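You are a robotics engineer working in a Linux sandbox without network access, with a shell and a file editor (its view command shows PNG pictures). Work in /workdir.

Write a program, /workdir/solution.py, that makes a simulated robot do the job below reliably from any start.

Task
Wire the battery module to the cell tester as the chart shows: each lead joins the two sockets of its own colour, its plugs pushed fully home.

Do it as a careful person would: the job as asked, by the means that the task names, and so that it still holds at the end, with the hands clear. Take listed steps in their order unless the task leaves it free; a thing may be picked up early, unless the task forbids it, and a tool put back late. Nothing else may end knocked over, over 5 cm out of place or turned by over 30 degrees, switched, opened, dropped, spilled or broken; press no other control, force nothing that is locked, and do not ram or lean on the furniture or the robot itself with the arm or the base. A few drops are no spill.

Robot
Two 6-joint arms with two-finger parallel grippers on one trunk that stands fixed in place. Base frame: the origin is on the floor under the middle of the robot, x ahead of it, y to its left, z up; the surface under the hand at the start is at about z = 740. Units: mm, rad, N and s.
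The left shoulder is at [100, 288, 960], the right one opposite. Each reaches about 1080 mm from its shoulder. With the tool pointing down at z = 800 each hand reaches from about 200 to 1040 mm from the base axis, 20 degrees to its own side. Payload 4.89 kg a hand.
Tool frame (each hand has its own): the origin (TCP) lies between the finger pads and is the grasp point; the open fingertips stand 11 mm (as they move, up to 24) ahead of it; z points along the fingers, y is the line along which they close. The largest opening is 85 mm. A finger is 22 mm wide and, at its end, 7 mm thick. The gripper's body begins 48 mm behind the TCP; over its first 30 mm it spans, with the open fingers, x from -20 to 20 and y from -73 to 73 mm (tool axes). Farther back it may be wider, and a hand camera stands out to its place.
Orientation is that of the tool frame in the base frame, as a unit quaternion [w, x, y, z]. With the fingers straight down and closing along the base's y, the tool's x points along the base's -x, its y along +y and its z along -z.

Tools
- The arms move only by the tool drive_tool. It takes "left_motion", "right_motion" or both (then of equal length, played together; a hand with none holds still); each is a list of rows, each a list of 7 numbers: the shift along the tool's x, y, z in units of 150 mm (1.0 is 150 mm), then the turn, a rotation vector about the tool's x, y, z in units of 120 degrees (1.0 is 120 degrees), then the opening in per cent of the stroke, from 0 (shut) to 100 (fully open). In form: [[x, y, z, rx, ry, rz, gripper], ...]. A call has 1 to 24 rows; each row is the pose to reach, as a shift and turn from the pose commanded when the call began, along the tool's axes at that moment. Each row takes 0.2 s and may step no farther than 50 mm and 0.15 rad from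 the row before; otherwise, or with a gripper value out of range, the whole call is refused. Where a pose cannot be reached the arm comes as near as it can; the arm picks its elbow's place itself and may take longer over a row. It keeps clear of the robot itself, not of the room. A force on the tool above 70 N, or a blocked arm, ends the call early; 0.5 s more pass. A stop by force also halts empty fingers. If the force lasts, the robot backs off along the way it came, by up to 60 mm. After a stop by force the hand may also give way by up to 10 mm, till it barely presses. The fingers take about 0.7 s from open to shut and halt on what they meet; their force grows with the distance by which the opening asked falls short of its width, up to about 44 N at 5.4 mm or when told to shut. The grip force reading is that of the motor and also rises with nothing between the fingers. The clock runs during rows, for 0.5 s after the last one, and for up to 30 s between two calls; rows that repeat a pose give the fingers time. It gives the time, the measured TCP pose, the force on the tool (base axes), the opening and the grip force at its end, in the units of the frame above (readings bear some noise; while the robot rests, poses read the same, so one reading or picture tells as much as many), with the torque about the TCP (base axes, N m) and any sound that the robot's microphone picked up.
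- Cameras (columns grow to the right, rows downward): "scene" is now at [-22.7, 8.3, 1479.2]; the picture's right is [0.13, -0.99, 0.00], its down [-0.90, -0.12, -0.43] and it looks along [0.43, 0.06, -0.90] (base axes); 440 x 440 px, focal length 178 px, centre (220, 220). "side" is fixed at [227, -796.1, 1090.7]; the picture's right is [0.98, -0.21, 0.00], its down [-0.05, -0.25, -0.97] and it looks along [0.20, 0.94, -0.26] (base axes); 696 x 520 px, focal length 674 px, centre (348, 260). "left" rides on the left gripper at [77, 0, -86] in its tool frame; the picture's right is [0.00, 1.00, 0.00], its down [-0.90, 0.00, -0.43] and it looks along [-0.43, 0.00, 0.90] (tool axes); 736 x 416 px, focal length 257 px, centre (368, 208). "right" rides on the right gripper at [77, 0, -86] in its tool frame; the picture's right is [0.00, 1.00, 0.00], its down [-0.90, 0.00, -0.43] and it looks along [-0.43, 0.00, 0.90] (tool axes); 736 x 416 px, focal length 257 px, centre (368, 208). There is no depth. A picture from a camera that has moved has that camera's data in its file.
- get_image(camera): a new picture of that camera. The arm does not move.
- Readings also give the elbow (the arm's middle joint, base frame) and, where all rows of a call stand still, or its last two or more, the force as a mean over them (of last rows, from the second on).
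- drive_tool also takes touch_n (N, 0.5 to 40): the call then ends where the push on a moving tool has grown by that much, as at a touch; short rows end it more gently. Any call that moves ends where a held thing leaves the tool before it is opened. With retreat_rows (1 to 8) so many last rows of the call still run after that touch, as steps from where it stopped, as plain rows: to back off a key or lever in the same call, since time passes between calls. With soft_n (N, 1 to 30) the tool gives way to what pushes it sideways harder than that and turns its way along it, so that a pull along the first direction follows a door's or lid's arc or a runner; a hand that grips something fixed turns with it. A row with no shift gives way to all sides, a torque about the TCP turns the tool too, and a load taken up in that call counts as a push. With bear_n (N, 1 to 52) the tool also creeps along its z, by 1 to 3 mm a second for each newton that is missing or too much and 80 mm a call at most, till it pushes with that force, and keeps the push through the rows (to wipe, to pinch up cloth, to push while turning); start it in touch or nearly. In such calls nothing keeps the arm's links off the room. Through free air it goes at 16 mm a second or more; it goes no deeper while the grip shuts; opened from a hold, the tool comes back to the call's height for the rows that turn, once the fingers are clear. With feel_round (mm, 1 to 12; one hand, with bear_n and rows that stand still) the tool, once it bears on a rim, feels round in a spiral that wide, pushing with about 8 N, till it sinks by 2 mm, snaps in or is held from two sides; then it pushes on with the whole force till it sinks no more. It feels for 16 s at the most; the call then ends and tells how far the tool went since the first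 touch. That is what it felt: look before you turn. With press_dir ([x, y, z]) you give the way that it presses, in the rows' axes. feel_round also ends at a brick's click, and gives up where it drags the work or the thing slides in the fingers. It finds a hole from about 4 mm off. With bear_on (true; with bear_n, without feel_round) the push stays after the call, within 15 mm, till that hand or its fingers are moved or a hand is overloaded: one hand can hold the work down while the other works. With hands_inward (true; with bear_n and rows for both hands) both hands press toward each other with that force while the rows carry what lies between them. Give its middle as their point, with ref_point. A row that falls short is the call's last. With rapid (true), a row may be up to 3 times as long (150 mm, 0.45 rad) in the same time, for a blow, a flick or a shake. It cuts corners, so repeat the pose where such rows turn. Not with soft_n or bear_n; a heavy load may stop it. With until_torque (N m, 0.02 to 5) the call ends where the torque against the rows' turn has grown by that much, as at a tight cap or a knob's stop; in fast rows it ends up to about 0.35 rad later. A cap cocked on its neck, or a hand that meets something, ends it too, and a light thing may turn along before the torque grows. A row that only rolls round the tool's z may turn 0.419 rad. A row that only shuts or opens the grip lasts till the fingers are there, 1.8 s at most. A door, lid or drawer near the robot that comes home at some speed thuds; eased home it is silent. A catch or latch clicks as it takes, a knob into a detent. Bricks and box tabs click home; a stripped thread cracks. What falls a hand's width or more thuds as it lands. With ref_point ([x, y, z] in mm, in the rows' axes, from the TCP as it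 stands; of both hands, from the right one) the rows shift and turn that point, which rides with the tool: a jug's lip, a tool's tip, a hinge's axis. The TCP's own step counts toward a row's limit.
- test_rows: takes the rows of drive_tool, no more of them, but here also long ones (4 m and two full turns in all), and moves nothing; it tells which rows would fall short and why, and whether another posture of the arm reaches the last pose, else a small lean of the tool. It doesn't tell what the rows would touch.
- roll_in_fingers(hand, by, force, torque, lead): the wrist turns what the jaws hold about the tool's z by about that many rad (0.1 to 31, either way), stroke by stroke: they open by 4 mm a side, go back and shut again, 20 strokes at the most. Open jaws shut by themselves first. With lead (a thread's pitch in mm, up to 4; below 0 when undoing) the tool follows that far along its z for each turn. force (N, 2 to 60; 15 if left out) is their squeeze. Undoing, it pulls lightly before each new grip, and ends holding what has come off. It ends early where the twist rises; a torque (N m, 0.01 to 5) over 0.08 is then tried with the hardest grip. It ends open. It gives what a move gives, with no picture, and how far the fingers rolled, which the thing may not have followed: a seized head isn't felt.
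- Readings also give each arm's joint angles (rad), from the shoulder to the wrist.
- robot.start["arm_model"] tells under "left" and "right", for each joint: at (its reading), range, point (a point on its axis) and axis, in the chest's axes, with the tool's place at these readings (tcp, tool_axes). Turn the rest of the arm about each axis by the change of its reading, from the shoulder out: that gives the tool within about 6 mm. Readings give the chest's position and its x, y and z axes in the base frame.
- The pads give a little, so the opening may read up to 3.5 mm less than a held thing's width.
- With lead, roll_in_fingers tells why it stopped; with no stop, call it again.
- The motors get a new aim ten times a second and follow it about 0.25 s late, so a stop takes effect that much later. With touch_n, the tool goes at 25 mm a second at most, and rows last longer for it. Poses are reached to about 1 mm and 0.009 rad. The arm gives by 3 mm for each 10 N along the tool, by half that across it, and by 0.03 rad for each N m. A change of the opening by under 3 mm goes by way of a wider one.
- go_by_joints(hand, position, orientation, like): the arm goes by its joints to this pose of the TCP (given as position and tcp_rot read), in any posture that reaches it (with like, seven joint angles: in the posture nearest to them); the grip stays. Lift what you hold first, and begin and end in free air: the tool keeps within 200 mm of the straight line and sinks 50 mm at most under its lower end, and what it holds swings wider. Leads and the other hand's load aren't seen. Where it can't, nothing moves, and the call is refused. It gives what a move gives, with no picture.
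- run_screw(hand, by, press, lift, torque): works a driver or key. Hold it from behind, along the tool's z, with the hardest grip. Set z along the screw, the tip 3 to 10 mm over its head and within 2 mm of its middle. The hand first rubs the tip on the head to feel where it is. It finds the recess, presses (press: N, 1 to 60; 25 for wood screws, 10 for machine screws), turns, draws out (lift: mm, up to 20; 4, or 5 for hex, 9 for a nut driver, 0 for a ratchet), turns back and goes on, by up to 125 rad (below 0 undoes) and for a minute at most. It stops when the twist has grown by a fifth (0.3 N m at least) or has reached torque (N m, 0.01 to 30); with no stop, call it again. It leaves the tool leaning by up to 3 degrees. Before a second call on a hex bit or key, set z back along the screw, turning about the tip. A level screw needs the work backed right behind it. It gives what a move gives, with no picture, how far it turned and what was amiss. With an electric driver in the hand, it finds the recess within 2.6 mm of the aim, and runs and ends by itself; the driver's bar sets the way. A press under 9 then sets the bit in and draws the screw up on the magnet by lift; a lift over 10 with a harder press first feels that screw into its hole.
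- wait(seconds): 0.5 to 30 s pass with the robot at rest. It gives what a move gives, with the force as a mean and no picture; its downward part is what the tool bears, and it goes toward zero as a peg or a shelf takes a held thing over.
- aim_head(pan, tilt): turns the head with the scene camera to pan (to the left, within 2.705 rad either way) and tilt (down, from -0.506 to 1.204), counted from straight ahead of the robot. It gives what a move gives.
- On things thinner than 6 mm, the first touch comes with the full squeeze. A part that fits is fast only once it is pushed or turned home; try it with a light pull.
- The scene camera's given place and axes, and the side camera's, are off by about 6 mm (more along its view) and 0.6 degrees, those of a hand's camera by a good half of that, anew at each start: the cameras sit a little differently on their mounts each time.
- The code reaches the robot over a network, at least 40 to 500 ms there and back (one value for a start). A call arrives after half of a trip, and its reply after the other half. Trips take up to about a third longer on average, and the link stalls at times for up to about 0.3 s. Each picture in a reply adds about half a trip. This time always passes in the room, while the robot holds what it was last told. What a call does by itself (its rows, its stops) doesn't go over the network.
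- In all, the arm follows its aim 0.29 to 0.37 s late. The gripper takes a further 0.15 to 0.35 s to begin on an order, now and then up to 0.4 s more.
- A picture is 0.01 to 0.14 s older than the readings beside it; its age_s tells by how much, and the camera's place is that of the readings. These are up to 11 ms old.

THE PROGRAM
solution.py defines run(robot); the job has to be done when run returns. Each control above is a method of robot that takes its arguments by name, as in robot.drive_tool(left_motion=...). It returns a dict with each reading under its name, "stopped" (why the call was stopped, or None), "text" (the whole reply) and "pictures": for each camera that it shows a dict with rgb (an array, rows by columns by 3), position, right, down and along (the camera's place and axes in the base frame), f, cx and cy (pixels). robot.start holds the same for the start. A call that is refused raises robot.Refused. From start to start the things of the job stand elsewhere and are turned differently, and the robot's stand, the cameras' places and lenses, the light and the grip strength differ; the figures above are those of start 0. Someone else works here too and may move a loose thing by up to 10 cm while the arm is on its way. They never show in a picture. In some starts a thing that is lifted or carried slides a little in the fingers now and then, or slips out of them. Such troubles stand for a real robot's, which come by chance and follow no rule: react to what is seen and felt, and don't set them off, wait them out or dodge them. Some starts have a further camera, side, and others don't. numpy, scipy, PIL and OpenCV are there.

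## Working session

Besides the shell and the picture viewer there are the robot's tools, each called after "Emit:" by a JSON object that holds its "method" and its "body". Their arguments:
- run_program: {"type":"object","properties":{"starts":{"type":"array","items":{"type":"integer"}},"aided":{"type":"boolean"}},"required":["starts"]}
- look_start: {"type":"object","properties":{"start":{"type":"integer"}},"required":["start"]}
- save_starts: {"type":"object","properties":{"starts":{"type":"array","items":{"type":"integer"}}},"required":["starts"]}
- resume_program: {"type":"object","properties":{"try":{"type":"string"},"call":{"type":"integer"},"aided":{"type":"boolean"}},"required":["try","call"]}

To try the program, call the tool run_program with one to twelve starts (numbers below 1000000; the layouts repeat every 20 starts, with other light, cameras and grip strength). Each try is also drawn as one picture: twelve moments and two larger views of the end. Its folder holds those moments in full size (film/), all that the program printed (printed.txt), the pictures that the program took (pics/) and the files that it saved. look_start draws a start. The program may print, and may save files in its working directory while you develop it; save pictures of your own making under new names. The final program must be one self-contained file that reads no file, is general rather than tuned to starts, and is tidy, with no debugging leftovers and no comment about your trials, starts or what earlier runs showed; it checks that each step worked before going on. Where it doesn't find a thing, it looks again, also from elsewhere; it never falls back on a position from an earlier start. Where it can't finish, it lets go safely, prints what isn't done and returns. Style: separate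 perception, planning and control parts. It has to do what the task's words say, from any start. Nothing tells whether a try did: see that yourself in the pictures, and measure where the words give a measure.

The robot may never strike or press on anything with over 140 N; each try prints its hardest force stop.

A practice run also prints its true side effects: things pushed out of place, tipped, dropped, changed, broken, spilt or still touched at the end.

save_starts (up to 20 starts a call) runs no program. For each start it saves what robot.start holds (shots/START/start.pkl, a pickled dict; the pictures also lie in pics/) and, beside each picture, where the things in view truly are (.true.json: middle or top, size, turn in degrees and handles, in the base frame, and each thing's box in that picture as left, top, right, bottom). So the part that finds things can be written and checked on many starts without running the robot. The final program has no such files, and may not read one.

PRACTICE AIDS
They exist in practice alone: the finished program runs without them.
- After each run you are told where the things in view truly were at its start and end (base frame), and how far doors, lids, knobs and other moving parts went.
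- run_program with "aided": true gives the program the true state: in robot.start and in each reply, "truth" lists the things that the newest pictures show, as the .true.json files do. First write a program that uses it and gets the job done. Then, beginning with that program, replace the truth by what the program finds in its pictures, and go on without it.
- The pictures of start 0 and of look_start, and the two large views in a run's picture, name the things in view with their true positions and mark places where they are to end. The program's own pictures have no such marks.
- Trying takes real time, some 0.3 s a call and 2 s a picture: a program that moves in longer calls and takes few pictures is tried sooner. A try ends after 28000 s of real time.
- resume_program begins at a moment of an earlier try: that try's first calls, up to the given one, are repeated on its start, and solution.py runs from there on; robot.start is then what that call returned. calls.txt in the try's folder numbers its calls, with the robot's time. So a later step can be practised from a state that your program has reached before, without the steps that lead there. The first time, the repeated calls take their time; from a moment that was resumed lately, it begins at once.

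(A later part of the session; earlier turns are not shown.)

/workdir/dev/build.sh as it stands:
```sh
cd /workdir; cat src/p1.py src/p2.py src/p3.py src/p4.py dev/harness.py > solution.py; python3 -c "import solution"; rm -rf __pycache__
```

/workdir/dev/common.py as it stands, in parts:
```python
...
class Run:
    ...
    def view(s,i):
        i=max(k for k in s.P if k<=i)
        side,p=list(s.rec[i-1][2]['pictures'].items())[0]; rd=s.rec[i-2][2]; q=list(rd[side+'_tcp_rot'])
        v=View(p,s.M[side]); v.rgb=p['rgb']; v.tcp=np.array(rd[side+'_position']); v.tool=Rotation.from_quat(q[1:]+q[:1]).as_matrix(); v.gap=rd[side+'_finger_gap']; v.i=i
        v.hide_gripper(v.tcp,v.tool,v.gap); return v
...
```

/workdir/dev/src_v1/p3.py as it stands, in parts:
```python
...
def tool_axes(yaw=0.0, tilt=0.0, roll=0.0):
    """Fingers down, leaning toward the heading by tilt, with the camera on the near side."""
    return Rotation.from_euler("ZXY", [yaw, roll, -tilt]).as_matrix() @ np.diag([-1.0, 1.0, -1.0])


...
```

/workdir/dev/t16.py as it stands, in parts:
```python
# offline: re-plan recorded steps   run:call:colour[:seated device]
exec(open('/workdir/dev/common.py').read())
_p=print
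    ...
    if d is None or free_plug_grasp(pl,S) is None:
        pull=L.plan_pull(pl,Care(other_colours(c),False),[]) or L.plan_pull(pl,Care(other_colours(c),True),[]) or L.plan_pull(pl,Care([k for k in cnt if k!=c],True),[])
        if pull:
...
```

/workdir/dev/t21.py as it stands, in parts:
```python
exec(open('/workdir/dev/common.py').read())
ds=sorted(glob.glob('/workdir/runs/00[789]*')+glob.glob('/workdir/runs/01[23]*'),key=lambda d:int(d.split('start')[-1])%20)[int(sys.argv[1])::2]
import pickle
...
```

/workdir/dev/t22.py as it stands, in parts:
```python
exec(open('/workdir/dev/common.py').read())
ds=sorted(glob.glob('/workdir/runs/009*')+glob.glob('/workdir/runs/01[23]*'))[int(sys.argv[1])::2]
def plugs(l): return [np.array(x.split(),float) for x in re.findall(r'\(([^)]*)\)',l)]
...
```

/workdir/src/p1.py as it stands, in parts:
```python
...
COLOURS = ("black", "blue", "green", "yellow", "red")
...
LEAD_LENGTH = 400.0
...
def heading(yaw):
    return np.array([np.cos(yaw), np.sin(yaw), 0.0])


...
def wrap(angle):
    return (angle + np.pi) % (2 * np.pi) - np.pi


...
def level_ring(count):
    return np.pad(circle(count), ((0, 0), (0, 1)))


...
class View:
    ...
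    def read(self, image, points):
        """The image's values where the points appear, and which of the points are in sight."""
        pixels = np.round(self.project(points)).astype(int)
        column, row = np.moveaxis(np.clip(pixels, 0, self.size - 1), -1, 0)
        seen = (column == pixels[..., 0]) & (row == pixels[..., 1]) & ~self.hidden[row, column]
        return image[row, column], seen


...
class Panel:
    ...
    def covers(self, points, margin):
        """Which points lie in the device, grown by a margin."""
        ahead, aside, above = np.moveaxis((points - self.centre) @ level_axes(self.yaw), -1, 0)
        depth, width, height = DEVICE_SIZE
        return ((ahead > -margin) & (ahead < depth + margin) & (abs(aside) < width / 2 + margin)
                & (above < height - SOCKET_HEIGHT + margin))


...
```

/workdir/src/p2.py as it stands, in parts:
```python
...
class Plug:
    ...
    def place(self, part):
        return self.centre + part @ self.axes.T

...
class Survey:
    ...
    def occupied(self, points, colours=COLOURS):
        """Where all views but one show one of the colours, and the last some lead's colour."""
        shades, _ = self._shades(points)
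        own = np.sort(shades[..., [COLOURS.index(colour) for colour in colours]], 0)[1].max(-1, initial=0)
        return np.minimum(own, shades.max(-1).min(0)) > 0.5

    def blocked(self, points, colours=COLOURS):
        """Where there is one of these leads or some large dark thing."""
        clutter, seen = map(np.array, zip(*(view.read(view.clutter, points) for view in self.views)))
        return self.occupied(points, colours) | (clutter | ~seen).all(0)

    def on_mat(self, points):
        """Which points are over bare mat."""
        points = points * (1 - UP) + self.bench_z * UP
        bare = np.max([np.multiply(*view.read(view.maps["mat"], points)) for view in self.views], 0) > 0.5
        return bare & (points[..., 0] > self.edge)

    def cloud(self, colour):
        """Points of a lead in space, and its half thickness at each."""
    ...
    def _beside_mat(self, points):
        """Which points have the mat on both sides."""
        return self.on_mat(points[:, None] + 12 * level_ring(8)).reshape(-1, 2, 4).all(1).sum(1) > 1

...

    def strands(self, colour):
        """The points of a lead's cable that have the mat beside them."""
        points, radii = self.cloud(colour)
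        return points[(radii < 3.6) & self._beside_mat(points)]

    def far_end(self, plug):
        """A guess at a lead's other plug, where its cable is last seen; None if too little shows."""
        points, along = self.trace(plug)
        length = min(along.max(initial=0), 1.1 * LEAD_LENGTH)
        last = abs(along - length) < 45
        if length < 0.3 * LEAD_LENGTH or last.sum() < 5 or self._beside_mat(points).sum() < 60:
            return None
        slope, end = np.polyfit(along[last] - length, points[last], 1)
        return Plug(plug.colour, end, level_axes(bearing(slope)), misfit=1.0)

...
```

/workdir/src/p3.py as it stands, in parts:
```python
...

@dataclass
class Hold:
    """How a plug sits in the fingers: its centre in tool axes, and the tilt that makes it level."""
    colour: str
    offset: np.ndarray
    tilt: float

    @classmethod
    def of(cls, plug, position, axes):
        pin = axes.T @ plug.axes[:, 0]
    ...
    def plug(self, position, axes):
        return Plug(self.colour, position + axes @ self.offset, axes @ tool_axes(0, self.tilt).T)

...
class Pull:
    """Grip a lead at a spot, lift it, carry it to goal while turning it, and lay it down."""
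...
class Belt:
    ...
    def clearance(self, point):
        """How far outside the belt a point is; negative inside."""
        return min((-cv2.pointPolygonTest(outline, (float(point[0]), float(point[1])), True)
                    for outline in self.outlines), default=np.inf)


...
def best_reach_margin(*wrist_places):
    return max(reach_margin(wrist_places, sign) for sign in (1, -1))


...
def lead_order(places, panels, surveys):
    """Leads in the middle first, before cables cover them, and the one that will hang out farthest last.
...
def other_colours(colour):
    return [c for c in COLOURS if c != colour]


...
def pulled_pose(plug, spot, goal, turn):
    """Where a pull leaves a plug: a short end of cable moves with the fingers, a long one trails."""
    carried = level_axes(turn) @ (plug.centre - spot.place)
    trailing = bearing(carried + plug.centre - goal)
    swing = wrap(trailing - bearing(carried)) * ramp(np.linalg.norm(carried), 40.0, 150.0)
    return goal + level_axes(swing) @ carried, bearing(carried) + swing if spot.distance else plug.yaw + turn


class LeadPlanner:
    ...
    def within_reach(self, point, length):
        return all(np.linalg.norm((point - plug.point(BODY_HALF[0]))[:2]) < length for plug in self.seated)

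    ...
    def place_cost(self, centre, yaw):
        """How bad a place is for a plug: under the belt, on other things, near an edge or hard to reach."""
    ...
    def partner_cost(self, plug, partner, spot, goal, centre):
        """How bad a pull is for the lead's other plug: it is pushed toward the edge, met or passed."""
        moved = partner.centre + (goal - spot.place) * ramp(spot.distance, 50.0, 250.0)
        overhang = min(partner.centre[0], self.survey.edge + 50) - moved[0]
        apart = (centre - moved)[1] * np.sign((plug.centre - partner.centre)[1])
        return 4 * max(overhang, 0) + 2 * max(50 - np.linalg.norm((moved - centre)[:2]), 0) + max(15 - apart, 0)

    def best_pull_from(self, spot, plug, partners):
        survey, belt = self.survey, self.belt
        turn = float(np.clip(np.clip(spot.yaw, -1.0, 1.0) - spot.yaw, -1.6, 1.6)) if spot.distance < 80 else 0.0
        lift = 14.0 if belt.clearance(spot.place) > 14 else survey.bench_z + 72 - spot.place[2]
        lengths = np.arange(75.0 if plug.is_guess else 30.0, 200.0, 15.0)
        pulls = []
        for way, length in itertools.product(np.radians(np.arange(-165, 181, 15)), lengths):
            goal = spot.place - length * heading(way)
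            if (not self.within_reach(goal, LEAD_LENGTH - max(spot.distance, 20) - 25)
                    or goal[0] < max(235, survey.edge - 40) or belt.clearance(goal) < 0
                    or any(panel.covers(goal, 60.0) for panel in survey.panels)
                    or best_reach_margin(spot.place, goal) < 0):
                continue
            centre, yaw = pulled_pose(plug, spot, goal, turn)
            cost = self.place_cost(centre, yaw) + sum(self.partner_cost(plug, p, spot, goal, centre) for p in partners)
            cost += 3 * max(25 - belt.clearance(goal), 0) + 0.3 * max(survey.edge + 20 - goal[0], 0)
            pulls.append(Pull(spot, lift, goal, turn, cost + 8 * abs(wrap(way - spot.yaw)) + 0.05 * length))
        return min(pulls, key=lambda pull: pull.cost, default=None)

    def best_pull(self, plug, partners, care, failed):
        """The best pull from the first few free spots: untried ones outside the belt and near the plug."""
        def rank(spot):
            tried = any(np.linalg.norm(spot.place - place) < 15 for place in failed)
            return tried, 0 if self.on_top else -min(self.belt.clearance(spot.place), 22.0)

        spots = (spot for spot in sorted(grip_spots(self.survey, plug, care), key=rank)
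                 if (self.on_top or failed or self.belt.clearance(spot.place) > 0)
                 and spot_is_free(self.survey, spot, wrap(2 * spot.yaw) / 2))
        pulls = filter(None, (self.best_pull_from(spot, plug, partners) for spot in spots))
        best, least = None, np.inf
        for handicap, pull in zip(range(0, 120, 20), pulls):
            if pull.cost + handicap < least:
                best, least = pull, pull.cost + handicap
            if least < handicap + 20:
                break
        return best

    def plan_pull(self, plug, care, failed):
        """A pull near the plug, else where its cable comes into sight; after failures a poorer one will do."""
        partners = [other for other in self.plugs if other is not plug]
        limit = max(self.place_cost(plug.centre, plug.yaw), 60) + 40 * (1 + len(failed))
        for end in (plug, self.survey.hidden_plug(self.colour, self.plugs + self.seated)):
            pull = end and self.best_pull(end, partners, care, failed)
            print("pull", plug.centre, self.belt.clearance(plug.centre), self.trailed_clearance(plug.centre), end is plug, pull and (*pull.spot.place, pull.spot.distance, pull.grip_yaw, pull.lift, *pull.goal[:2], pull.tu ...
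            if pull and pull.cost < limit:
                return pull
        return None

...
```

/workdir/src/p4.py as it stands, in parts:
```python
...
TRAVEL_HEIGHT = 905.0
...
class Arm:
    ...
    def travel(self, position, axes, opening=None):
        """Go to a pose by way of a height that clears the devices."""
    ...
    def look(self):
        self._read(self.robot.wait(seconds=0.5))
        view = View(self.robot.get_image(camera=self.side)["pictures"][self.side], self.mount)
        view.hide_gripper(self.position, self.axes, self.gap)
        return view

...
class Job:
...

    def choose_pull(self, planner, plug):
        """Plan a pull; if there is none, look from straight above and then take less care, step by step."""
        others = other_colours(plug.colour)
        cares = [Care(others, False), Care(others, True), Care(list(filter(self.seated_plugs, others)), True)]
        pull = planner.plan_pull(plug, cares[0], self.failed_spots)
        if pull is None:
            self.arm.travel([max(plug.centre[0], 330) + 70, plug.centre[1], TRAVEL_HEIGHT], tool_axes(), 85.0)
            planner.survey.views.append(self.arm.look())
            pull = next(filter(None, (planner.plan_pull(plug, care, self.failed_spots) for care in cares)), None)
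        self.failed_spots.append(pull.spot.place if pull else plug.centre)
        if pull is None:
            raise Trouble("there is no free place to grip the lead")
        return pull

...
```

View /workdir/dev/a.png

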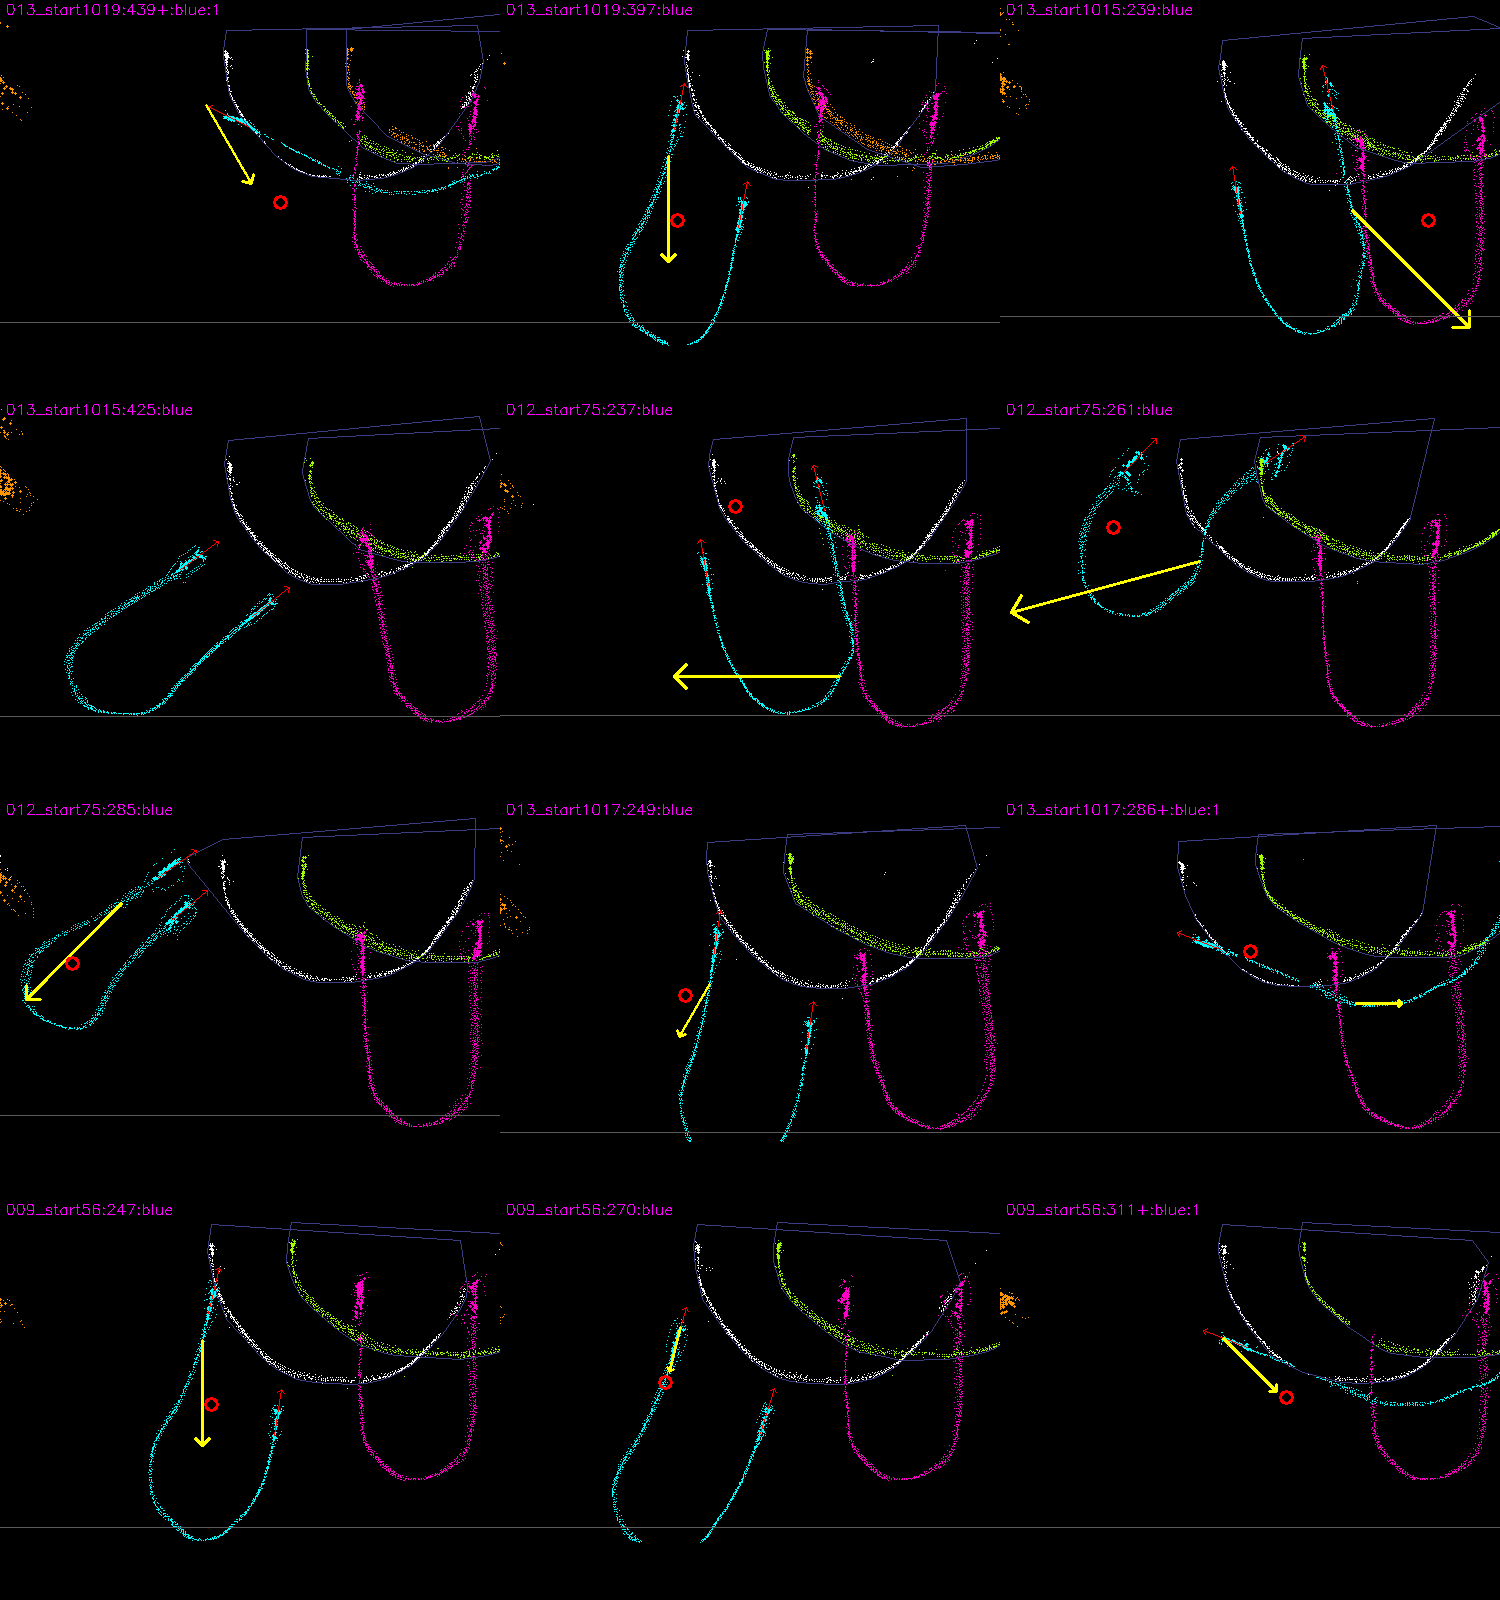

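```bash
cd /workdir; python3 - <<'E'
p=open('src/p3.py').read()
def sub(a,b,new):
    global p
    i=p.index(a); j=p.index(b,i) if b else len(p)
    p=p[:i]+new+p[j:]
sub('@dataclass\nclass Care','@dataclass\nclass Spot','''@dataclass
class Care:
    """The leads that the fingers have to miss, whether their backs may brush these aside, and the cost of that."""
    avoided: list
    brushing: bool = False
    cost: float = 0.0


''')
sub('    def best_pull_from','    def best_pull(','''    def way_is_open(self, spot, goal):
        """Whether the fingers can go from a spot to a goal, past devices and other things, and let go there."""
        survey = self.survey
        if (not self.within_reach(goal, LEAD_LENGTH - max(spot.distance, 20) - 25)
                or goal[0] < max(235, survey.edge - 40) or self.belt.clearance(goal) < 0
                or any(panel.covers(goal, 60.0) for panel in survey.panels) or best_reach_margin(spot.place, goal) < 0):
            return False
        way = (np.linspace(spot.place, goal, 10)[3:, None] + 20 * level_ring(6)).reshape(-1, 3)
        way[:, 2] = survey.bench_z + 12
        return survey.cluttered(way[way[:, 0] > survey.edge + 15]).sum() < 3

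    def best_pull_from(self, spot, plug, partners):
        turn = float(np.clip(np.clip(spot.yaw, -1.0, 1.0) - spot.yaw, -1.6, 1.6)) if spot.distance < 80 else 0.0
        lift = 14.0 if self.belt.clearance(spot.place) > 14 else self.survey.bench_z + 72 - spot.place[2]
        lengths = np.arange(75.0 if plug.is_guess else 30.0, 200.0, 15.0)
        pulls = []
        for way, length in itertools.product(np.radians(np.arange(-165, 181, 15)), lengths):
            goal = spot.place - length * heading(way)
            if not self.way_is_open(spot, goal):
                continue
            centre, yaw = pulled_pose(plug, spot, goal, turn)
            cost = self.place_cost(centre, yaw) + sum(self.partner_cost(plug, p, spot, goal, centre) for p in partners)
            cost += 3 * max(25 - self.belt.clearance(goal), 0) + 0.3 * max(self.survey.edge + 20 - goal[0], 0)
            cost += 8 * abs(wrap(way - spot.yaw)) + 0.05 * length + spot.care.cost
            pulls.append(Pull(spot, lift, goal, turn, cost))
        return min(pulls, key=lambda pull: pull.cost, default=None)

''')
p=p.replace("limit = max(self.place_cost(plug.centre, plug.yaw), 60) + 40 * (1 + len(failed))","limit = max(self.place_cost(plug.centre, plug.yaw), 60) + 40 * (1 + len(failed)) + care.cost")
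open('src/p3.py','w').write(p)
p=open('src/p2.py').read()
sub('    def blocked','    def on_mat','''    def cluttered(self, points):
        """Where there is some large dark thing, or may be for all that the views show."""
        clutter, seen = map(np.array, zip(*(view.read(view.clutter, points) for view in self.views)))
        return (clutter | ~seen).all(0)

    def blocked(self, points, colours=COLOURS):
        return self.occupied(points, colours) | self.cluttered(points)

''')
sub('    def strands','    def far_end','''    def strands(self, colour):
        """The points of a lead's cable that have the mat beside them or hang over the edge."""
        points, radii = self.cloud(colour)
        overhanging = (points[:, 0] < self.edge + 12) & (colour != "black")
        return points[(radii < 3.6) & (self._beside_mat(points) | overhanging)]

''')
open('src/p2.py','w').write(p)
p=open('src/p4.py').read()
sub('    def choose_pull','        self.failed_spots.append(pull','''    def choose_pull(self, planner, plug):
        """Plan a pull; if there is no good one, look from straight above and also try with less care."""
        others = other_colours(plug.colour)
        cares = [Care(others), Care(others, True, 30.0), Care(list(filter(self.seated_plugs, others)), True, 110.0)]
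        pull = planner.plan_pull(plug, cares[0], self.failed_spots)
        if pull is None or pull.cost > 50:
            self.arm.travel([max(plug.centre[0], 330) + 70, plug.centre[1], TRAVEL_HEIGHT], tool_axes(), 85.0)
            planner.survey.views.append(self.arm.look())
            pulls = [planner.plan_pull(plug, care, self.failed_spots) for care in cares]
            pull = min(filter(None, pulls), key=lambda pull: pull.cost, default=None)
''')
open('src/p4.py','w').write(p)
p=open('dev/t16.py').read()
p=p.replace("pull=L.plan_pull(pl,Care(other_colours(c),False),[]) or L.plan_pull(pl,Care(other_colours(c),True),[]) or L.plan_pull(pl,Care([k for k in cnt if k!=c],True),[])","pull=min(filter(None,[L.plan_pull(pl,k,[]) for k in (Care(other_colours(c)),Care(other_colours(c),True,30),Care([k for k in cnt if k!=c],True,110))]),key=lambda p:p.cost,default=None)")
open('dev/t16.py','w').write(p)
E
python3 dev/t16.py  012_start75:237:blue 012_start75:261:blue 012_start75:285:blue 013_start1017:286+:blue:1 | cut -c1-200
cat > dev/t23.py <<'E'
exec(open('/workdir/dev/common.py').read())
_p=print
def print(*a): pass
ds=sorted(glob.glob('/workdir/runs/00[789]*')+glob.glob('/workdir/runs/01[23]*'),key=lambda d:int(d.split('start')[-1])%20)[int(sys.argv[1])::2]
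for d in ds:
    R=Run(d); R.survey(200); c=[k for k in R.P if k<=R.setup]; Ss=[R.survey(c[-1]),R.survey(c[-4])]
    Ss.sort(key=lambda S:-S.views[2].position[1]); places={}
    for k in COLOURS:
        pts=np.vstack([S.strands(k) for S in Ss]); places[k]=np.median(pts,0)
    _p(int(d.split('start')[-1])%20,d.split('/')[-1].replace('_start','.'),*lead_order(places,R.panels,Ss),'| was',re.search(r'\] \((\w+ \w+ \w+ \w+ \w+)\)',R.log)[1],flush=True)
E
(python3 dev/t23.py 0 > dev/o0.txt & python3 dev/t23.py 1 > dev/o1.txt; wait); sort -n dev/o0.txt dev/o1.txt | awk '{k=$1" "$3" "$4" "$5" "$6" "$7; n[k]++} END{for(k in n) print k, n[k]}' | sort -n
```

```text
012_start75:237:blue device None
pull [465.2 102.9 743.9] -66.9 inf True [286.   84.8 742.2 186.6  -0.5  14.  286.  249.8   0.   92.9] 216.7 4 False
pull [465.2 102.9 743.9] -66.9 inf True [287.7  83.7 741.7 184.6  -0.5  14.  287.7 248.7   0.  123.8] 246.7 4 True
pull [465.2 102.9 743.9] -66.9 inf True [352.5  78.8 742.5 116.1   0.3  14.  235.8 -37.9   0.  133.5] 326.7 2 True
   t 3.5
012_start75:261:blue device None
pull [507.6 113.  744.9] -24.1 inf True [401.1 191.9 740.6 139.2  -0.3  14.  350.6 380.3   0.   23.8] 252.9 4 False
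pull [507.6 113.  744.9] -24.1 inf True [401.1 191.9 740.6 139.2  -0.3  14.  350.6 380.3   0.   53.8] 282.9 4 True
pull [507.6 113.  744.9] -24.1 inf True [401.1 191.9 740.6 139.2  -0.3  14.  350.6 380.3   0.  133.8] 362.9 2 True
   t 2.2
012_start75:285:blue device None
pull [493.  264.1 745.6] 19.8 -20.2 True [459.  311.6 745.8  58.8  -1.   14.  374.1 396.4   0.   10.1] 209.9 4 False
pull [493.  264.1 745.6] 19.8 -20.2 True [459.  311.6 745.8  58.8  -1.   14.  374.1 396.4   0.   40.1] 239.9 4 True
pull [493.  264.1 745.6] 19.8 -20.2 True [459.  311.6 745.8  58.8  -1.   14.  374.1 396.4   0.  120.1] 319.9 2 True
   t 2.1
013_start1017:286+:blue:1 device 0
  clutter 0.0 56 20
  clutter 3.5 56 16
pull [437.7 241.4 745.2] 5.3 inf True [378.2  93.  747.1 162.4   1.4  14.  378.2  48.    0.   78.2] 100.0 4 False
pull [437.7 241.4 745.2] 5.3 inf True [447.9 267.4 744.8   0.    1.2  14.  373.6 193.2  -0.2  38.5] 130 4 True
pull [437.7 241.4 745.2] 5.3 inf True [447.9 267.4 744.8   0.    1.2  14.  373.6 193.2  -0.2 118.5] 210 2 True
   t 1.3
0 green black blue yellow red 1
1 green blue black yellow red 2
2 blue green yellow black red 2
3 green yellow blue black red 1
4 green yellow black blue red 1
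4 green yellow blue black red 1
5 blue black yellow red green 2
6 yellow green black red blue 2
7 green yellow black red blue 3
8 blue green black yellow red 2
9 blue yellow black red green 3
10 blue green black yellow red 2
11 blue yellow green black red 3
12 green blue black yellow red 3
13 green black yellow red blue 4
14 blue green black yellow red 2
15 black blue yellow red green 4
16 green black blue yellow red 3
17 black blue yellow red green 3
18 yellow blue black red green 2
19 yellow green black blue red 4
```

```bash
cd /workdir; sh dev/build.sh; python3 -m pyflakes solution.py 2>&1 | head
```

```text
python3.13: No module named pyflakes
```

Emit:
{"method": "run_program", "body": {"starts": [2005,2006,2007,2009,2013,2015,2017,2018,2019,2016,2004,2012]}}

```text
start 2005: the program ran to its end; ended at 966 s after 593 calls; force stops 0; side effects: none; picture: runs/014_start2005/film.png
truly, at the start (base frame, mm): black test lead middle [312.0, 162.0, 742.0]; black plug middle [397.0, 256.0, 746.0], turned -71.0 degrees; black plug middle [445.0, 155.0, 746.0], turned -73.0 degrees; blue test lead middle [327.0, 156.0, 743.0]; blue plug middle [441.0, 215.0, 746.0], turned -92.0 degrees; blue plug middle [447.0, 102.0, 746.0], turned -85.0 degrees; red test lead middle [342.0, 5.0, 743.0]; red plug middle [458.0, 63.0, 746.0], turned -89.0 degrees; red plug middle [460.0, -49.0, 746.0], turned -89.0 degrees; green test lead middle [342.0, -72.0, 742.0]; green plug middle [451.0, -3.0, 746.0], turned -83.0 degrees; green plug middle [465.0, -114.0, 746.0], turned -83.0 degrees; yellow test lead middle [297.0, -203.0, 742.0]; yellow plug middle [416.0, -150.0, 746.0], turned -91.0 degrees; yellow plug middle [413.0, -262.0, 746.0],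 turned -91.0 degrees; cell tester middle [618.0, -118.0, 797.0], turned -90.0 degrees
truly, at the end (base frame, mm): black test lead middle [449.0, 87.0, 760.0]; black plug middle [547.0, 212.0, 785.0], turned -90.0 degrees; black plug middle [546.0, -38.0, 785.0], turned -90.0 degrees; blue test lead middle [461.0, 27.0, 761.0]; blue plug middle [547.0, 172.0, 785.0], turned -90.0 degrees; blue plug middle [547.0, -118.0, 785.0], turned -90.0 degrees; red test lead middle [433.0, -14.0, 762.0]; red plug middle [547.0, 52.0, 785.0], turned -90.0 degrees; red plug middle [547.0, -78.0, 785.0], turned -90.0 degrees; green test lead middle [457.0, -12.0, 772.0]; green plug middle [547.0, 132.0, 785.0], turned -90.0 degrees; green plug middle [547.0, -158.0, 785.0], turned -90.0 degrees; yellow test lead middle [459.0, -53.0, 765.0]; yellow plug middle [547.0, 92.0, 785.0], turned -90.0 degrees; yellow plug middle [547.0, -198.0, 785.0], turned -90.0 degrees; green t-shirt middle [381.0, -563.0, 762.0]

start 2006: the program ran to its end; ended at 859 s after 563 calls; force stops 0; side effects: none; picture: runs/014_start2006/film.png
truly, at the start (base frame, mm): black test lead middle [318.0, 265.0, 742.0]; black plug middle [448.0, 262.0, 746.0], turned -117.0 degrees; black plug middle [397.0, 162.0, 746.0], turned -117.0 degrees; blue test lead middle [366.0, 80.0, 742.0]; blue plug middle [495.0, 99.0, 746.0], turned -107.0 degrees; blue plug middle [462.0, -8.0, 746.0], turned -107.0 degrees; red test lead middle [359.0, 12.0, 743.0]; red plug middle [478.0, 63.0, 746.0], turned -91.0 degrees; red plug middle [475.0, -49.0, 746.0], turned -91.0 degrees; green test lead middle [358.0, -136.0, 742.0]; green plug middle [475.0, -80.0, 746.0], turned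 -90.0 degrees; green plug middle [475.0, -192.0, 746.0], turned -90.0 degrees; yellow test lead middle [251.0, -155.0, 739.0]; yellow plug middle [382.0, -156.0, 746.0], turned -116.0 degrees; yellow plug middle [332.0, -256.0, 746.0], turned -116.0 degrees; cell tester middle [600.0, -123.0, 797.0], turned -90.0 degrees
truly, at the end (base frame, mm): black test lead middle [441.0, 87.0, 761.0]; black plug middle [547.0, 212.0, 785.0], turned -90.0 degrees; black plug middle [528.0, -44.0, 785.0], turned -90.0 degrees; blue test lead middle [451.0, 24.0, 771.0]; blue plug middle [547.0, 172.0, 785.0], turned -90.0 degrees; blue plug middle [528.0, -124.0, 785.0], turned -90.0 degrees; red test lead middle [425.0, -13.0, 761.0]; red plug middle [547.0, 52.0, 785.0], turned -90.0 degrees; red plug middle [528.0, -84.0, 785.0], turned -90.0 degrees; green test lead middle [454.0, -14.0, 762.0]; green plug middle [547.0, 132.0, 785.0], turned -90.0 degrees; green plug middle [529.0, -164.0, 785.0], turned -90.0 degrees; yellow test lead middle [455.0, -53.0, 761.0]; yellow plug middle [547.0, 92.0, 785.0], turned -90.0 degrees; yellow plug middle [529.0, -204.0, 785.0], turned -90.0 degrees; green t-shirt middle [381.0, -563.0, 762.0]

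start 2007: the program ran to its end; ended at 1051 s after 646 calls; force stops 0; side effects: none; picture: runs/014_start2007/film.png
truly, at the start (base frame, mm): black test lead middle [380.0, 277.0, 742.0]; black plug middle [505.0, 312.0, 746.0], turned -100.0 degrees; black plug middle [486.0, 202.0, 746.0], turned -100.0 degrees; blue test lead middle [419.0, 39.0, 742.0]; blue plug middle [540.0, 89.0, 746.0], turned -93.0 degrees; blue plug middle [534.0, -23.0, 746.0], turned -93.0 degrees; red test lead middle [402.0, -40.0, 743.0]; red plug middle [517.0, 22.0, 746.0], turned -87.0 degrees; red plug middle [522.0, -90.0, 746.0], turned -87.0 degrees; green test lead middle [315.0, -91.0, 742.0]; green plug middle [435.0, -40.0, 746.0], turned -92.0 degrees; green plug middle [430.0, -152.0, 746.0], turned -92.0 degrees; yellow test lead middle [404.0, -250.0, 742.0]; yellow plug middle [525.0, -203.0, 746.0], turned -95.0 degrees; yellow plug middle [516.0, -315.0, 746.0], turned -95.0 degrees; cell tester middle [661.0, -167.0, 797.0], turned -92.0 degrees
truly, at the end (base frame, mm): black test lead middle [488.0, 37.0, 761.0]; black plug middle [577.0, 169.0, 785.0], turned -89.0 degrees; black plug middle [593.0, -86.0, 785.0], turned -92.0 degrees; blue test lead middle [496.0, -18.0, 768.0]; blue plug middle [578.0, 129.0, 785.0], turned -89.0 degrees; blue plug middle [590.0, -166.0, 785.0], turned -92.0 degrees; red test lead middle [477.0, -56.0, 760.0]; red plug middle [580.0, 9.0, 785.0], turned -87.0 degrees; red plug middle [591.0, -126.0, 785.0], turned -92.0 degrees; green test lead middle [498.0, -63.0, 761.0]; green plug middle [579.0, 89.0, 785.0], turned -89.0 degrees; green plug middle [589.0, -205.0, 785.0], turned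 -92.0 degrees; yellow test lead middle [497.0, -100.0, 762.0]; yellow plug middle [579.0, 49.0, 785.0], turned -89.0 degrees; yellow plug middle [588.0, -245.0, 785.0], turned -92.0 degrees; green t-shirt middle [431.0, -613.0, 762.0]

start 2009: the program ran to its end; ended at 810 s after 541 calls; force stops 0; side effects: none; picture: runs/014_start2009/film.png
truly, at the start (base frame, mm): black test lead middle [390.0, 327.0, 742.0]; black plug middle [507.0, 384.0, 746.0], turned -89.0 degrees; black plug middle [508.0, 272.0, 746.0], turned -89.0 degrees; blue test lead middle [331.0, 172.0, 742.0]; blue plug middle [452.0, 220.0, 746.0], turned -94.0 degrees; blue plug middle [445.0, 108.0, 746.0], turned -94.0 degrees; red test lead middle [324.0, 17.0, 743.0]; red plug middle [444.0, 67.0, 746.0], turned -93.0 degrees; red plug middle [439.0, -45.0, 746.0], turned -93.0 degrees; green test lead middle [307.0, -64.0, 742.0]; green plug middle [421.0, -1.0, 746.0], turned -86.0 degrees; green plug middle [428.0, -113.0, 746.0], turned -86.0 degrees; yellow test lead middle [280.0, -265.0, 742.0]; yellow plug middle [398.0, -212.0, 746.0], turned -91.0 degrees; yellow plug middle [396.0, -324.0, 746.0], turned -91.0 degrees; cell tester middle [608.0, -120.0, 797.0], turned -91.0 degrees
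truly, at the end (base frame, mm): black test lead middle [437.0, 87.0, 761.0]; black plug middle [531.0, 213.0, 785.0], turned -91.0 degrees; black plug middle [538.0, -39.0, 785.0], turned -91.0 degrees; blue test lead middle [448.0, 27.0, 761.0]; blue plug middle [531.0, 173.0, 785.0], turned -90.0 degrees; blue plug middle [537.0, -119.0, 785.0], turned -91.0 degrees; red test lead middle [420.0, -14.0, 761.0]; red plug middle [529.0, 53.0, 785.0], turned -91.0 degrees; red plug middle [538.0, -79.0, 785.0], turned -91.0 degrees; green test lead middle [444.0, -13.0, 771.0]; green plug middle [531.0, 133.0, 785.0], turned -91.0 degrees; green plug middle [536.0, -159.0, 785.0], turned -91.0 degrees; yellow test lead middle [447.0, -53.0, 762.0]; yellow plug middle [530.0, 93.0, 785.0], turned -90.0 degrees; yellow plug middle [535.0, -199.0, 785.0], turned -91.0 degrees; green t-shirt middle [381.0, -563.0, 762.0]

start 2013: the program ran to its end; ended at 939 s after 594 calls; force stops 0; side effects: none; picture: runs/014_start2013/film.png
truly, at the start (base frame, mm): black test lead middle [459.0, 258.0, 743.0]; black plug middle [579.0, 305.0, 746.0], turned -93.0 degrees; black plug middle [573.0, 194.0, 746.0], turned -93.0 degrees; blue test lead middle [431.0, 193.0, 742.0]; blue plug middle [547.0, 253.0, 746.0], turned -88.0 degrees; blue plug middle [551.0, 141.0, 746.0], turned -89.0 degrees; red test lead middle [389.0, 117.0, 743.0]; red plug middle [497.0, 189.0, 746.0], turned -82.0 degrees; red plug middle [513.0, 78.0, 746.0], turned -82.0 degrees; green test lead middle [482.0, -49.0, 742.0]; green plug middle [609.0, -24.0, 746.0], turned -105.0 degrees; green plug middle [581.0, -133.0, 746.0], turned -105.0 degrees; yellow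 test lead middle [380.0, -184.0, 742.0]; yellow plug middle [510.0, -189.0, 746.0], turned -118.0 degrees; yellow plug middle [458.0, -288.0, 746.0], turned -118.0 degrees; cell tester middle [718.0, -68.0, 797.0], turned -90.0 degrees
truly, at the end (base frame, mm): black test lead middle [544.0, 139.0, 760.0]; black plug middle [634.0, 266.0, 785.0], turned -89.0 degrees; black plug middle [646.0, 12.0, 785.0], turned -90.0 degrees; blue test lead middle [552.0, 76.0, 772.0]; blue plug middle [635.0, 226.0, 785.0], turned -89.0 degrees; blue plug middle [647.0, -68.0, 785.0], turned -90.0 degrees; red test lead middle [529.0, 35.0, 761.0]; red plug middle [637.0, 106.0, 785.0], turned -89.0 degrees; red plug middle [647.0, -28.0, 785.0], turned -90.0 degrees; green test lead middle [555.0, 37.0, 764.0]; green plug middle [636.0, 186.0, 785.0], turned -89.0 degrees; green plug middle [647.0, -108.0, 785.0], turned -90.0 degrees; yellow test lead middle [556.0, -3.0, 765.0]; yellow plug middle [636.0, 146.0, 785.0], turned -89.0 degrees; yellow plug middle [647.0, -148.0, 785.0], turned -90.0 degrees; green t-shirt middle [481.0, -513.0, 762.0]

start 2015: the program ran to its end; ended at 998 s after 643 calls; force stops 0; side effects: none; picture: runs/014_start2015/film.png
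truly, at the start (base frame, mm): black test lead middle [264.0, 208.0, 741.0]; black plug middle [382.0, 265.0, 746.0], turned -90.0 degrees; black plug middle [380.0, 152.0, 746.0], turned -89.0 degrees; blue test lead middle [349.0, 163.0, 742.0]; blue plug middle [467.0, 217.0, 746.0], turned -91.0 degrees; blue plug middle [465.0, 105.0, 746.0], turned -91.0 degrees; red test lead middle [298.0, 16.0, 743.0]; red plug middle [416.0, 74.0, 746.0], turned -91.0 degrees; red plug middle [415.0, -38.0, 746.0], turned -91.0 degrees; green test lead middle [298.0, -39.0, 742.0]; green plug middle [419.0, 9.0, 746.0], turned -93.0 degrees; green plug middle [411.0, -103.0, 746.0], turned -95.0 degrees; yellow test lead middle [349.0, -203.0, 742.0]; yellow plug middle [464.0, -142.0, 746.0], turned -87.0 degrees; yellow plug middle [469.0, -253.0, 746.0], turned -87.0 degrees; cell tester middle [601.0, -126.0, 797.0], turned -93.0 degrees
truly, at the end (base frame, mm): black test lead middle [426.0, 82.0, 760.0]; black plug middle [512.0, 212.0, 785.0], turned -88.0 degrees; black plug middle [534.0, -42.0, 785.0], turned -94.0 degrees; blue test lead middle [433.0, 24.0, 765.0]; blue plug middle [513.0, 172.0, 785.0], turned -88.0 degrees; blue plug middle [529.0, -122.0, 785.0], turned -94.0 degrees; red test lead middle [410.0, -18.0, 762.0]; red plug middle [516.0, 52.0, 785.0], turned -89.0 degrees; red plug middle [532.0, -82.0, 785.0], turned -93.0 degrees; green test lead middle [431.0, -15.0, 772.0]; green plug middle [514.0, 132.0, 785.0], turned -88.0 degrees; green plug middle [527.0, -162.0, 785.0], turned -93.0 degrees; yellow test lead middle [432.0, -55.0, 765.0]; yellow plug middle [515.0, 92.0, 785.0], turned -88.0 degrees; yellow plug middle [525.0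, -202.0, 785.0], turned -94.0 degrees; green t-shirt middle [381.0, -563.0, 762.0]

start 2017: the program ran to its end; ended at 877 s after 557 calls; force stops 0; side effects: none; picture: runs/014_start2017/film.png
truly, at the start (base frame, mm): black test lead middle [339.0, 249.0, 743.0]; black plug middle [439.0, 323.0, 746.0], turned -81.0 degrees; black plug middle [470.0, 213.0, 746.0], turned -83.0 degrees; blue test lead middle [317.0, 225.0, 742.0]; blue plug middle [443.0, 262.0, 746.0], turned -99.0 degrees; blue plug middle [425.0, 151.0, 746.0], turned -99.0 degrees; red test lead middle [307.0, 46.0, 743.0]; red plug middle [419.0, 116.0, 746.0], turned -83.0 degrees; red plug middle [430.0, 4.0, 746.0], turned -84.0 degrees; green test lead middle [275.0, 5.0, 742.0]; green plug middle [400.0, 43.0, 746.0], turned -98.0 degrees; green plug middle [383.0, -67.0, 746.0], turned -98.0 degrees; yellow test lead middle [238.0, -145.0, 737.0]; yellow plug middle [365.0, -114.0, 746.0], turned -108.0 degrees; yellow plug middle [337.0, -226.0, 746.0], turned -95.0 degrees; cell tester middle [618.0, -68.0, 797.0], turned -90.0 degrees
truly, at the end (base frame, mm): black test lead middle [439.0, 134.0, 760.0]; black plug middle [526.0, 267.0, 785.0], turned -83.0 degrees; black plug middle [547.0, 12.0, 785.0], turned -90.0 degrees; blue test lead middle [451.0, 75.0, 765.0]; blue plug middle [531.0, 227.0, 785.0], turned -83.0 degrees; blue plug middle [547.0, -68.0, 785.0], turned -90.0 degrees; red test lead middle [432.0, 35.0, 762.0]; red plug middle [544.0, 108.0, 785.0], turned -84.0 degrees; red plug middle [547.0, -28.0, 785.0], turned -90.0 degrees; green test lead middle [451.0, 36.0, 772.0]; green plug middle [535.0, 187.0, 785.0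], turned -84.0 degrees; green plug middle [547.0, -108.0, 785.0], turned -90.0 degrees; yellow test lead middle [455.0, -4.0, 766.0]; yellow plug middle [540.0, 147.0, 785.0], turned -83.0 degrees; yellow plug middle [546.0, -148.0, 785.0], turned -90.0 degrees; green t-shirt middle [381.0, -513.0, 762.0]

start 2018: the program ran to its end; ended at 915 s after 586 calls; force stops 0; side effects: none; picture: runs/014_start2018/film.png
truly, at the start (base frame, mm): black test lead middle [308.0, 367.0, 742.0]; black plug middle [429.0, 415.0, 746.0], turned -94.0 degrees; black plug middle [422.0, 303.0, 746.0], turned -94.0 degrees; blue test lead middle [315.0, 206.0, 742.0]; blue plug middle [430.0, 268.0, 746.0], turned -87.0 degrees; blue plug middle [435.0, 156.0, 746.0], turned -87.0 degrees; red test lead middle [298.0, 78.0, 742.0]; red plug middle [420.0, 124.0, 746.0], turned -95.0 degrees; red plug middle [410.0, 12.0, 746.0], turned -95.0 degrees; green test lead middle [368.0, -47.0, 742.0]; green plug middle [496.0, -25.0, 746.0], turned -105.0 degrees; green plug middle [466.0, -133.0, 746.0], turned -104.0 degrees; yellow test lead middle [370.0, -146.0, 743.0]; yellow plug middle [474.0, -67.0, 746.0], turned -78.0 degrees; yellow plug middle [497.0, -176.0, 746.0], turned -78.0 degrees; output socket middle [551.0, 489.0, 762.0], turned -90.0 degrees
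truly, at the end (base frame, mm): black test lead middle [435.0, 128.0, 761.0]; black plug middle [522.0, 258.0, 785.0], turned -83.0 degrees; black plug middle [547.0, 13.0, 785.0], turned -90.0 degrees; blue test lead middle [447.0, 70.0, 763.0]; blue plug middle [526.0, 219.0, 785.0], turned -83.0 degrees; blue plug middle [547.0, -67.0, 785.0], turned -90.0 degrees; red test lead middle [429.0, 30.0, 761.0]; red plug middle [539.0, 99.0, 785.0], turned -84.0 degrees; red plug middle [547.0, -27.0, 785.0], turned -90.0 degrees; green test lead middle [446.0, 30.0, 769.0]; green plug middle [531.0, 179.0, 785.0], turned -83.0 degrees; green plug middle [547.0, -107.0, 785.0], turned -91.0 degrees; yellow test lead middle [452.0, -9.0, 761.0]; yellow plug middle [535.0, 139.0, 785.0], turned -83.0 degrees; yellow plug middle [546.0, -147.0, 785.0], turned -91.0 degrees; green t-shirt middle [381.0, -513.0, 762.0]

start 2019: the program ran to its end; ended at 873 s after 581 calls; force stops 0; side effects: none; picture: runs/014_start2019/film.png
truly, at the start (base frame, mm): black test lead middle [334.0, 96.0, 743.0]; black plug middle [439.0, 169.0, 746.0], turned -83.0 degrees; black plug middle [461.0, 61.0, 746.0], turned -82.0 degrees; blue test lead middle [361.0, 90.0, 742.0]; blue plug middle [488.0, 122.0, 746.0], turned -102.0 degrees; blue plug middle [465.0, 13.0, 746.0], turned -95.0 degrees; red test lead middle [353.0, -71.0, 742.0]; red plug middle [474.0, -24.0, 746.0], turned -94.0 degrees; red plug middle [466.0, -135.0, 746.0], turned -94.0 degrees; green test lead middle [358.0, -215.0, 742.0]; green plug middle [481.0, -173.0, 746.0], turned -96.0 degrees; green plug middle [468.0, -284.0, 746.0], turned -96.0 degrees; yellow test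 lead middle [328.0, -310.0, 743.0]; yellow plug middle [418.0, -219.0, 746.0], turned -72.0 degrees; yellow plug middle [458.0, -324.0, 746.0], turned -70.0 degrees; cell tester middle [599.0, -226.0, 797.0], turned -93.0 degrees
truly, at the end (base frame, mm): black test lead middle [432.0, -17.0, 761.0]; black plug middle [528.0, 108.0, 785.0], turned -87.0 degrees; black plug middle [533.0, -141.0, 785.0], turned -94.0 degrees; blue test lead middle [439.0, -76.0, 766.0]; blue plug middle [530.0, 68.0, 785.0], turned -87.0 degrees; blue plug middle [528.0, -221.0, 785.0], turned -94.0 degrees; red test lead middle [419.0, -113.0, 762.0]; red plug middle [535.0, -51.0, 785.0], turned -88.0 degrees; red plug middle [531.0, -181.0, 785.0], turned -94.0 degrees; green test lead middle [440.0, -114.0, 763.0]; green plug middle [532.0, 28.0, 785.0], turned -87.0 degrees; green plug middle [526.0, -261.0, 785.0], turned -94.0 degrees; yellow test lead middle [441.0, -155.0, 761.0]; yellow plug middle [534.0, -11.0, 785.0], turned -87.0 degrees; yellow plug middle [524.0, -301.0, 785.0], turned -94.0 degrees; thumb nut middle [473.0, 485.0, 753.0], turned 90.0 degrees

start 2016: the program ran to its end; ended at 1026 s after 541 calls; force stops 0; side effects: none; picture: runs/014_start2016/film.png
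truly, at the start (base frame, mm): black test lead middle [399.0, 267.0, 743.0]; black plug middle [528.0, 259.0, 746.0], turned -119.0 degrees; black plug middle [474.0, 161.0, 746.0], turned -119.0 degrees; blue test lead middle [450.0, 187.0, 742.0]; blue plug middle [578.0, 208.0, 746.0], turned -106.0 degrees; blue plug middle [547.0, 101.0, 746.0], turned -106.0 degrees; red test lead middle [465.0, 3.0, 742.0]; red plug middle [582.0, 61.0, 746.0], turned -89.0 degrees; red plug middle [583.0, -51.0, 746.0], turned -89.0 degrees; green test lead middle [367.0, -115.0, 741.0]; green plug middle [462.0, -26.0, 746.0], turned -72.0 degrees; green plug middle [496.0, -133.0, 746.0], turned -73.0 degrees; yellow test lead middle [395.0, -247.0, 742.0]; yellow plug middle [524.0, -228.0, 746.0], turned -107.0 degrees; yellow plug middle [490.0, -335.0, 746.0], turned -107.0 degrees; cell tester middle [698.0, -120.0, 797.0], turned -88.0 degrees
truly, at the end (base frame, mm): black test lead middle [538.0, 85.0, 760.0]; black plug middle [641.0, 209.0, 785.0], turned -88.0 degrees; black plug middle [632.0, -39.0, 785.0], turned -90.0 degrees; blue test lead middle [548.0, 26.0, 766.0]; blue plug middle [642.0, 169.0, 785.0], turned -88.0 degrees; blue plug middle [631.0, -119.0, 785.0], turned -90.0 degrees; red test lead middle [525.0, -14.0, 763.0]; red plug middle [645.0, 49.0, 785.0], turned -89.0 degrees; red plug middle [631.0, -80.0, 785.0], turned -90.0 degrees; green test lead middle [551.0, -14.0, 760.0]; green plug middle [643.0, 129.0, 785.0], turned -88.0 degrees; green plug middle [631.0, -159.0, 785.0], turned -90.0 degrees; yellow test lead middle [548.0, -54.0, 767.0]; yellow plug middle [644.0, 89.0, 785.0], turned -88.0 degrees; yellow plug middle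 [631.0, -199.0, 785.0], turned -90.0 degrees; green t-shirt middle [481.0, -563.0, 762.0]

start 2004: the program ran to its end; ended at 796 s after 494 calls; force stops 0; side effects: none; picture: runs/014_start2004/film.png
truly, at the start (base frame, mm): black test lead middle [391.0, 287.0, 742.0]; black plug middle [516.0, 320.0, 746.0], turned -101.0 degrees; black plug middle [497.0, 210.0, 746.0], turned -102.0 degrees; blue test lead middle [394.0, 267.0, 743.0]; blue plug middle [533.0, 255.0, 746.0], turned -115.0 degrees; blue plug middle [458.0, 166.0, 746.0], turned -117.0 degrees; red test lead middle [307.0, 107.0, 742.0]; red plug middle [435.0, 86.0, 746.0], turned -125.0 degrees; red plug middle [371.0, -6.0, 746.0], turned -125.0 degrees; green test lead middle [331.0, -121.0, 742.0]; green plug middle [444.0, -57.0, 746.0], turned -86.0 degrees; green plug middle [452.0, -168.0, 746.0], turned -86.0 degrees; yellow test lead middle [255.0, -264.0, 740.0]; yellow plug middle [373.0, -211.0, 746.0], turned -91.0 degrees; yellow plug middle [371.0, -323.0, 746.0], turned -91.0 degrees; battery module middle [618.0, 82.0, 780.0], turned -90.0 degrees
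truly, at the end (base frame, mm): black test lead middle [449.0, 37.0, 761.0]; black plug middle [547.0, 162.0, 785.0], turned -90.0 degrees; black plug middle [547.0, -88.0, 785.0], turned -90.0 degrees; blue test lead middle [460.0, -22.0, 762.0]; blue plug middle [547.0, 122.0, 785.0], turned -90.0 degrees; blue plug middle [547.0, -168.0, 785.0], turned -90.0 degrees; red test lead middle [433.0, -64.0, 762.0]; red plug middle [547.0, 2.0, 785.0], turned -90.0 degrees; red plug middle [547.0, -128.0, 785.0], turned -90.0 degrees; green test lead middle [461.0, -63.0, 760.0]; green plug middle [547.0, 82.0, 785.0], turned -90.0 degrees; green plug middle [547.0, -208.0, 785.0], turned -90.0 degrees; yellow test lead middle [461.0, -103.0, 761.0]; yellow plug middle [547.0, 41.0, 785.0], turned -90.0 degrees; yellow plug middle [547.0, -247.0, 785.0], turned -91.0 degrees; green t-shirt middle [381.0, -613.0, 762.0]

start 2012: the program ran to its end; ended at 1050 s after 653 calls; force stops 0; side effects: none; picture: runs/014_start2012/film.png
truly, at the start (base frame, mm): black test lead middle [322.0, 174.0, 742.0]; black plug middle [441.0, 227.0, 746.0], turned -92.0 degrees; black plug middle [438.0, 115.0, 746.0], turned -92.0 degrees; blue test lead middle [393.0, 52.0, 743.0]; blue plug middle [526.0, 54.0, 746.0], turned -118.0 degrees; blue plug middle [473.0, -45.0, 746.0], turned -118.0 degrees; red test lead middle [362.0, -44.0, 742.0]; red plug middle [480.0, 10.0, 746.0], turned -91.0 degrees; red plug middle [478.0, -102.0, 746.0], turned -91.0 degrees; green test lead middle [433.0, -144.0, 744.0]; green plug middle [553.0, -117.0, 746.0], turned -100.0 degrees; green plug middle [534.0, -228.0, 746.0], turned -100.0 degrees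; yellow test lead middle [427.0, -247.0, 742.0]; yellow plug middle [536.0, -175.0, 746.0], turned -82.0 degrees; yellow plug middle [551.0, -286.0, 746.0], turned -82.0 degrees; cell tester middle [668.0, -168.0, 797.0], turned -90.0 degrees
truly, at the end (base frame, mm): black test lead middle [499.0, 37.0, 761.0]; black plug middle [597.0, 162.0, 785.0], turned -90.0 degrees; black plug middle [597.0, -88.0, 785.0], turned -90.0 degrees; blue test lead middle [511.0, -24.0, 760.0]; blue plug middle [597.0, 122.0, 785.0], turned -90.0 degrees; blue plug middle [597.0, -168.0, 785.0], turned -90.0 degrees; red test lead middle [483.0, -64.0, 762.0]; red plug middle [597.0, 2.0, 785.0], turned -90.0 degrees; red plug middle [597.0, -128.0, 785.0], turned -90.0 degrees; green test lead middle [513.0, -58.0, 764.0]; green plug middle [597.0, 82.0, 785.0], turned -90.0 degrees; green plug middle [597.0, -208.0, 785.0], turned -90.0 degrees; yellow test lead middle [510.0, -102.0, 762.0]; yellow plug middle [597.0, 42.0, 785.0], turned -90.0 degrees; yellow plug middle [597.0, -248.0, 785.0], turned -90.0 degrees; green t-shirt middle [431.0, -613.0, 762.0]
```

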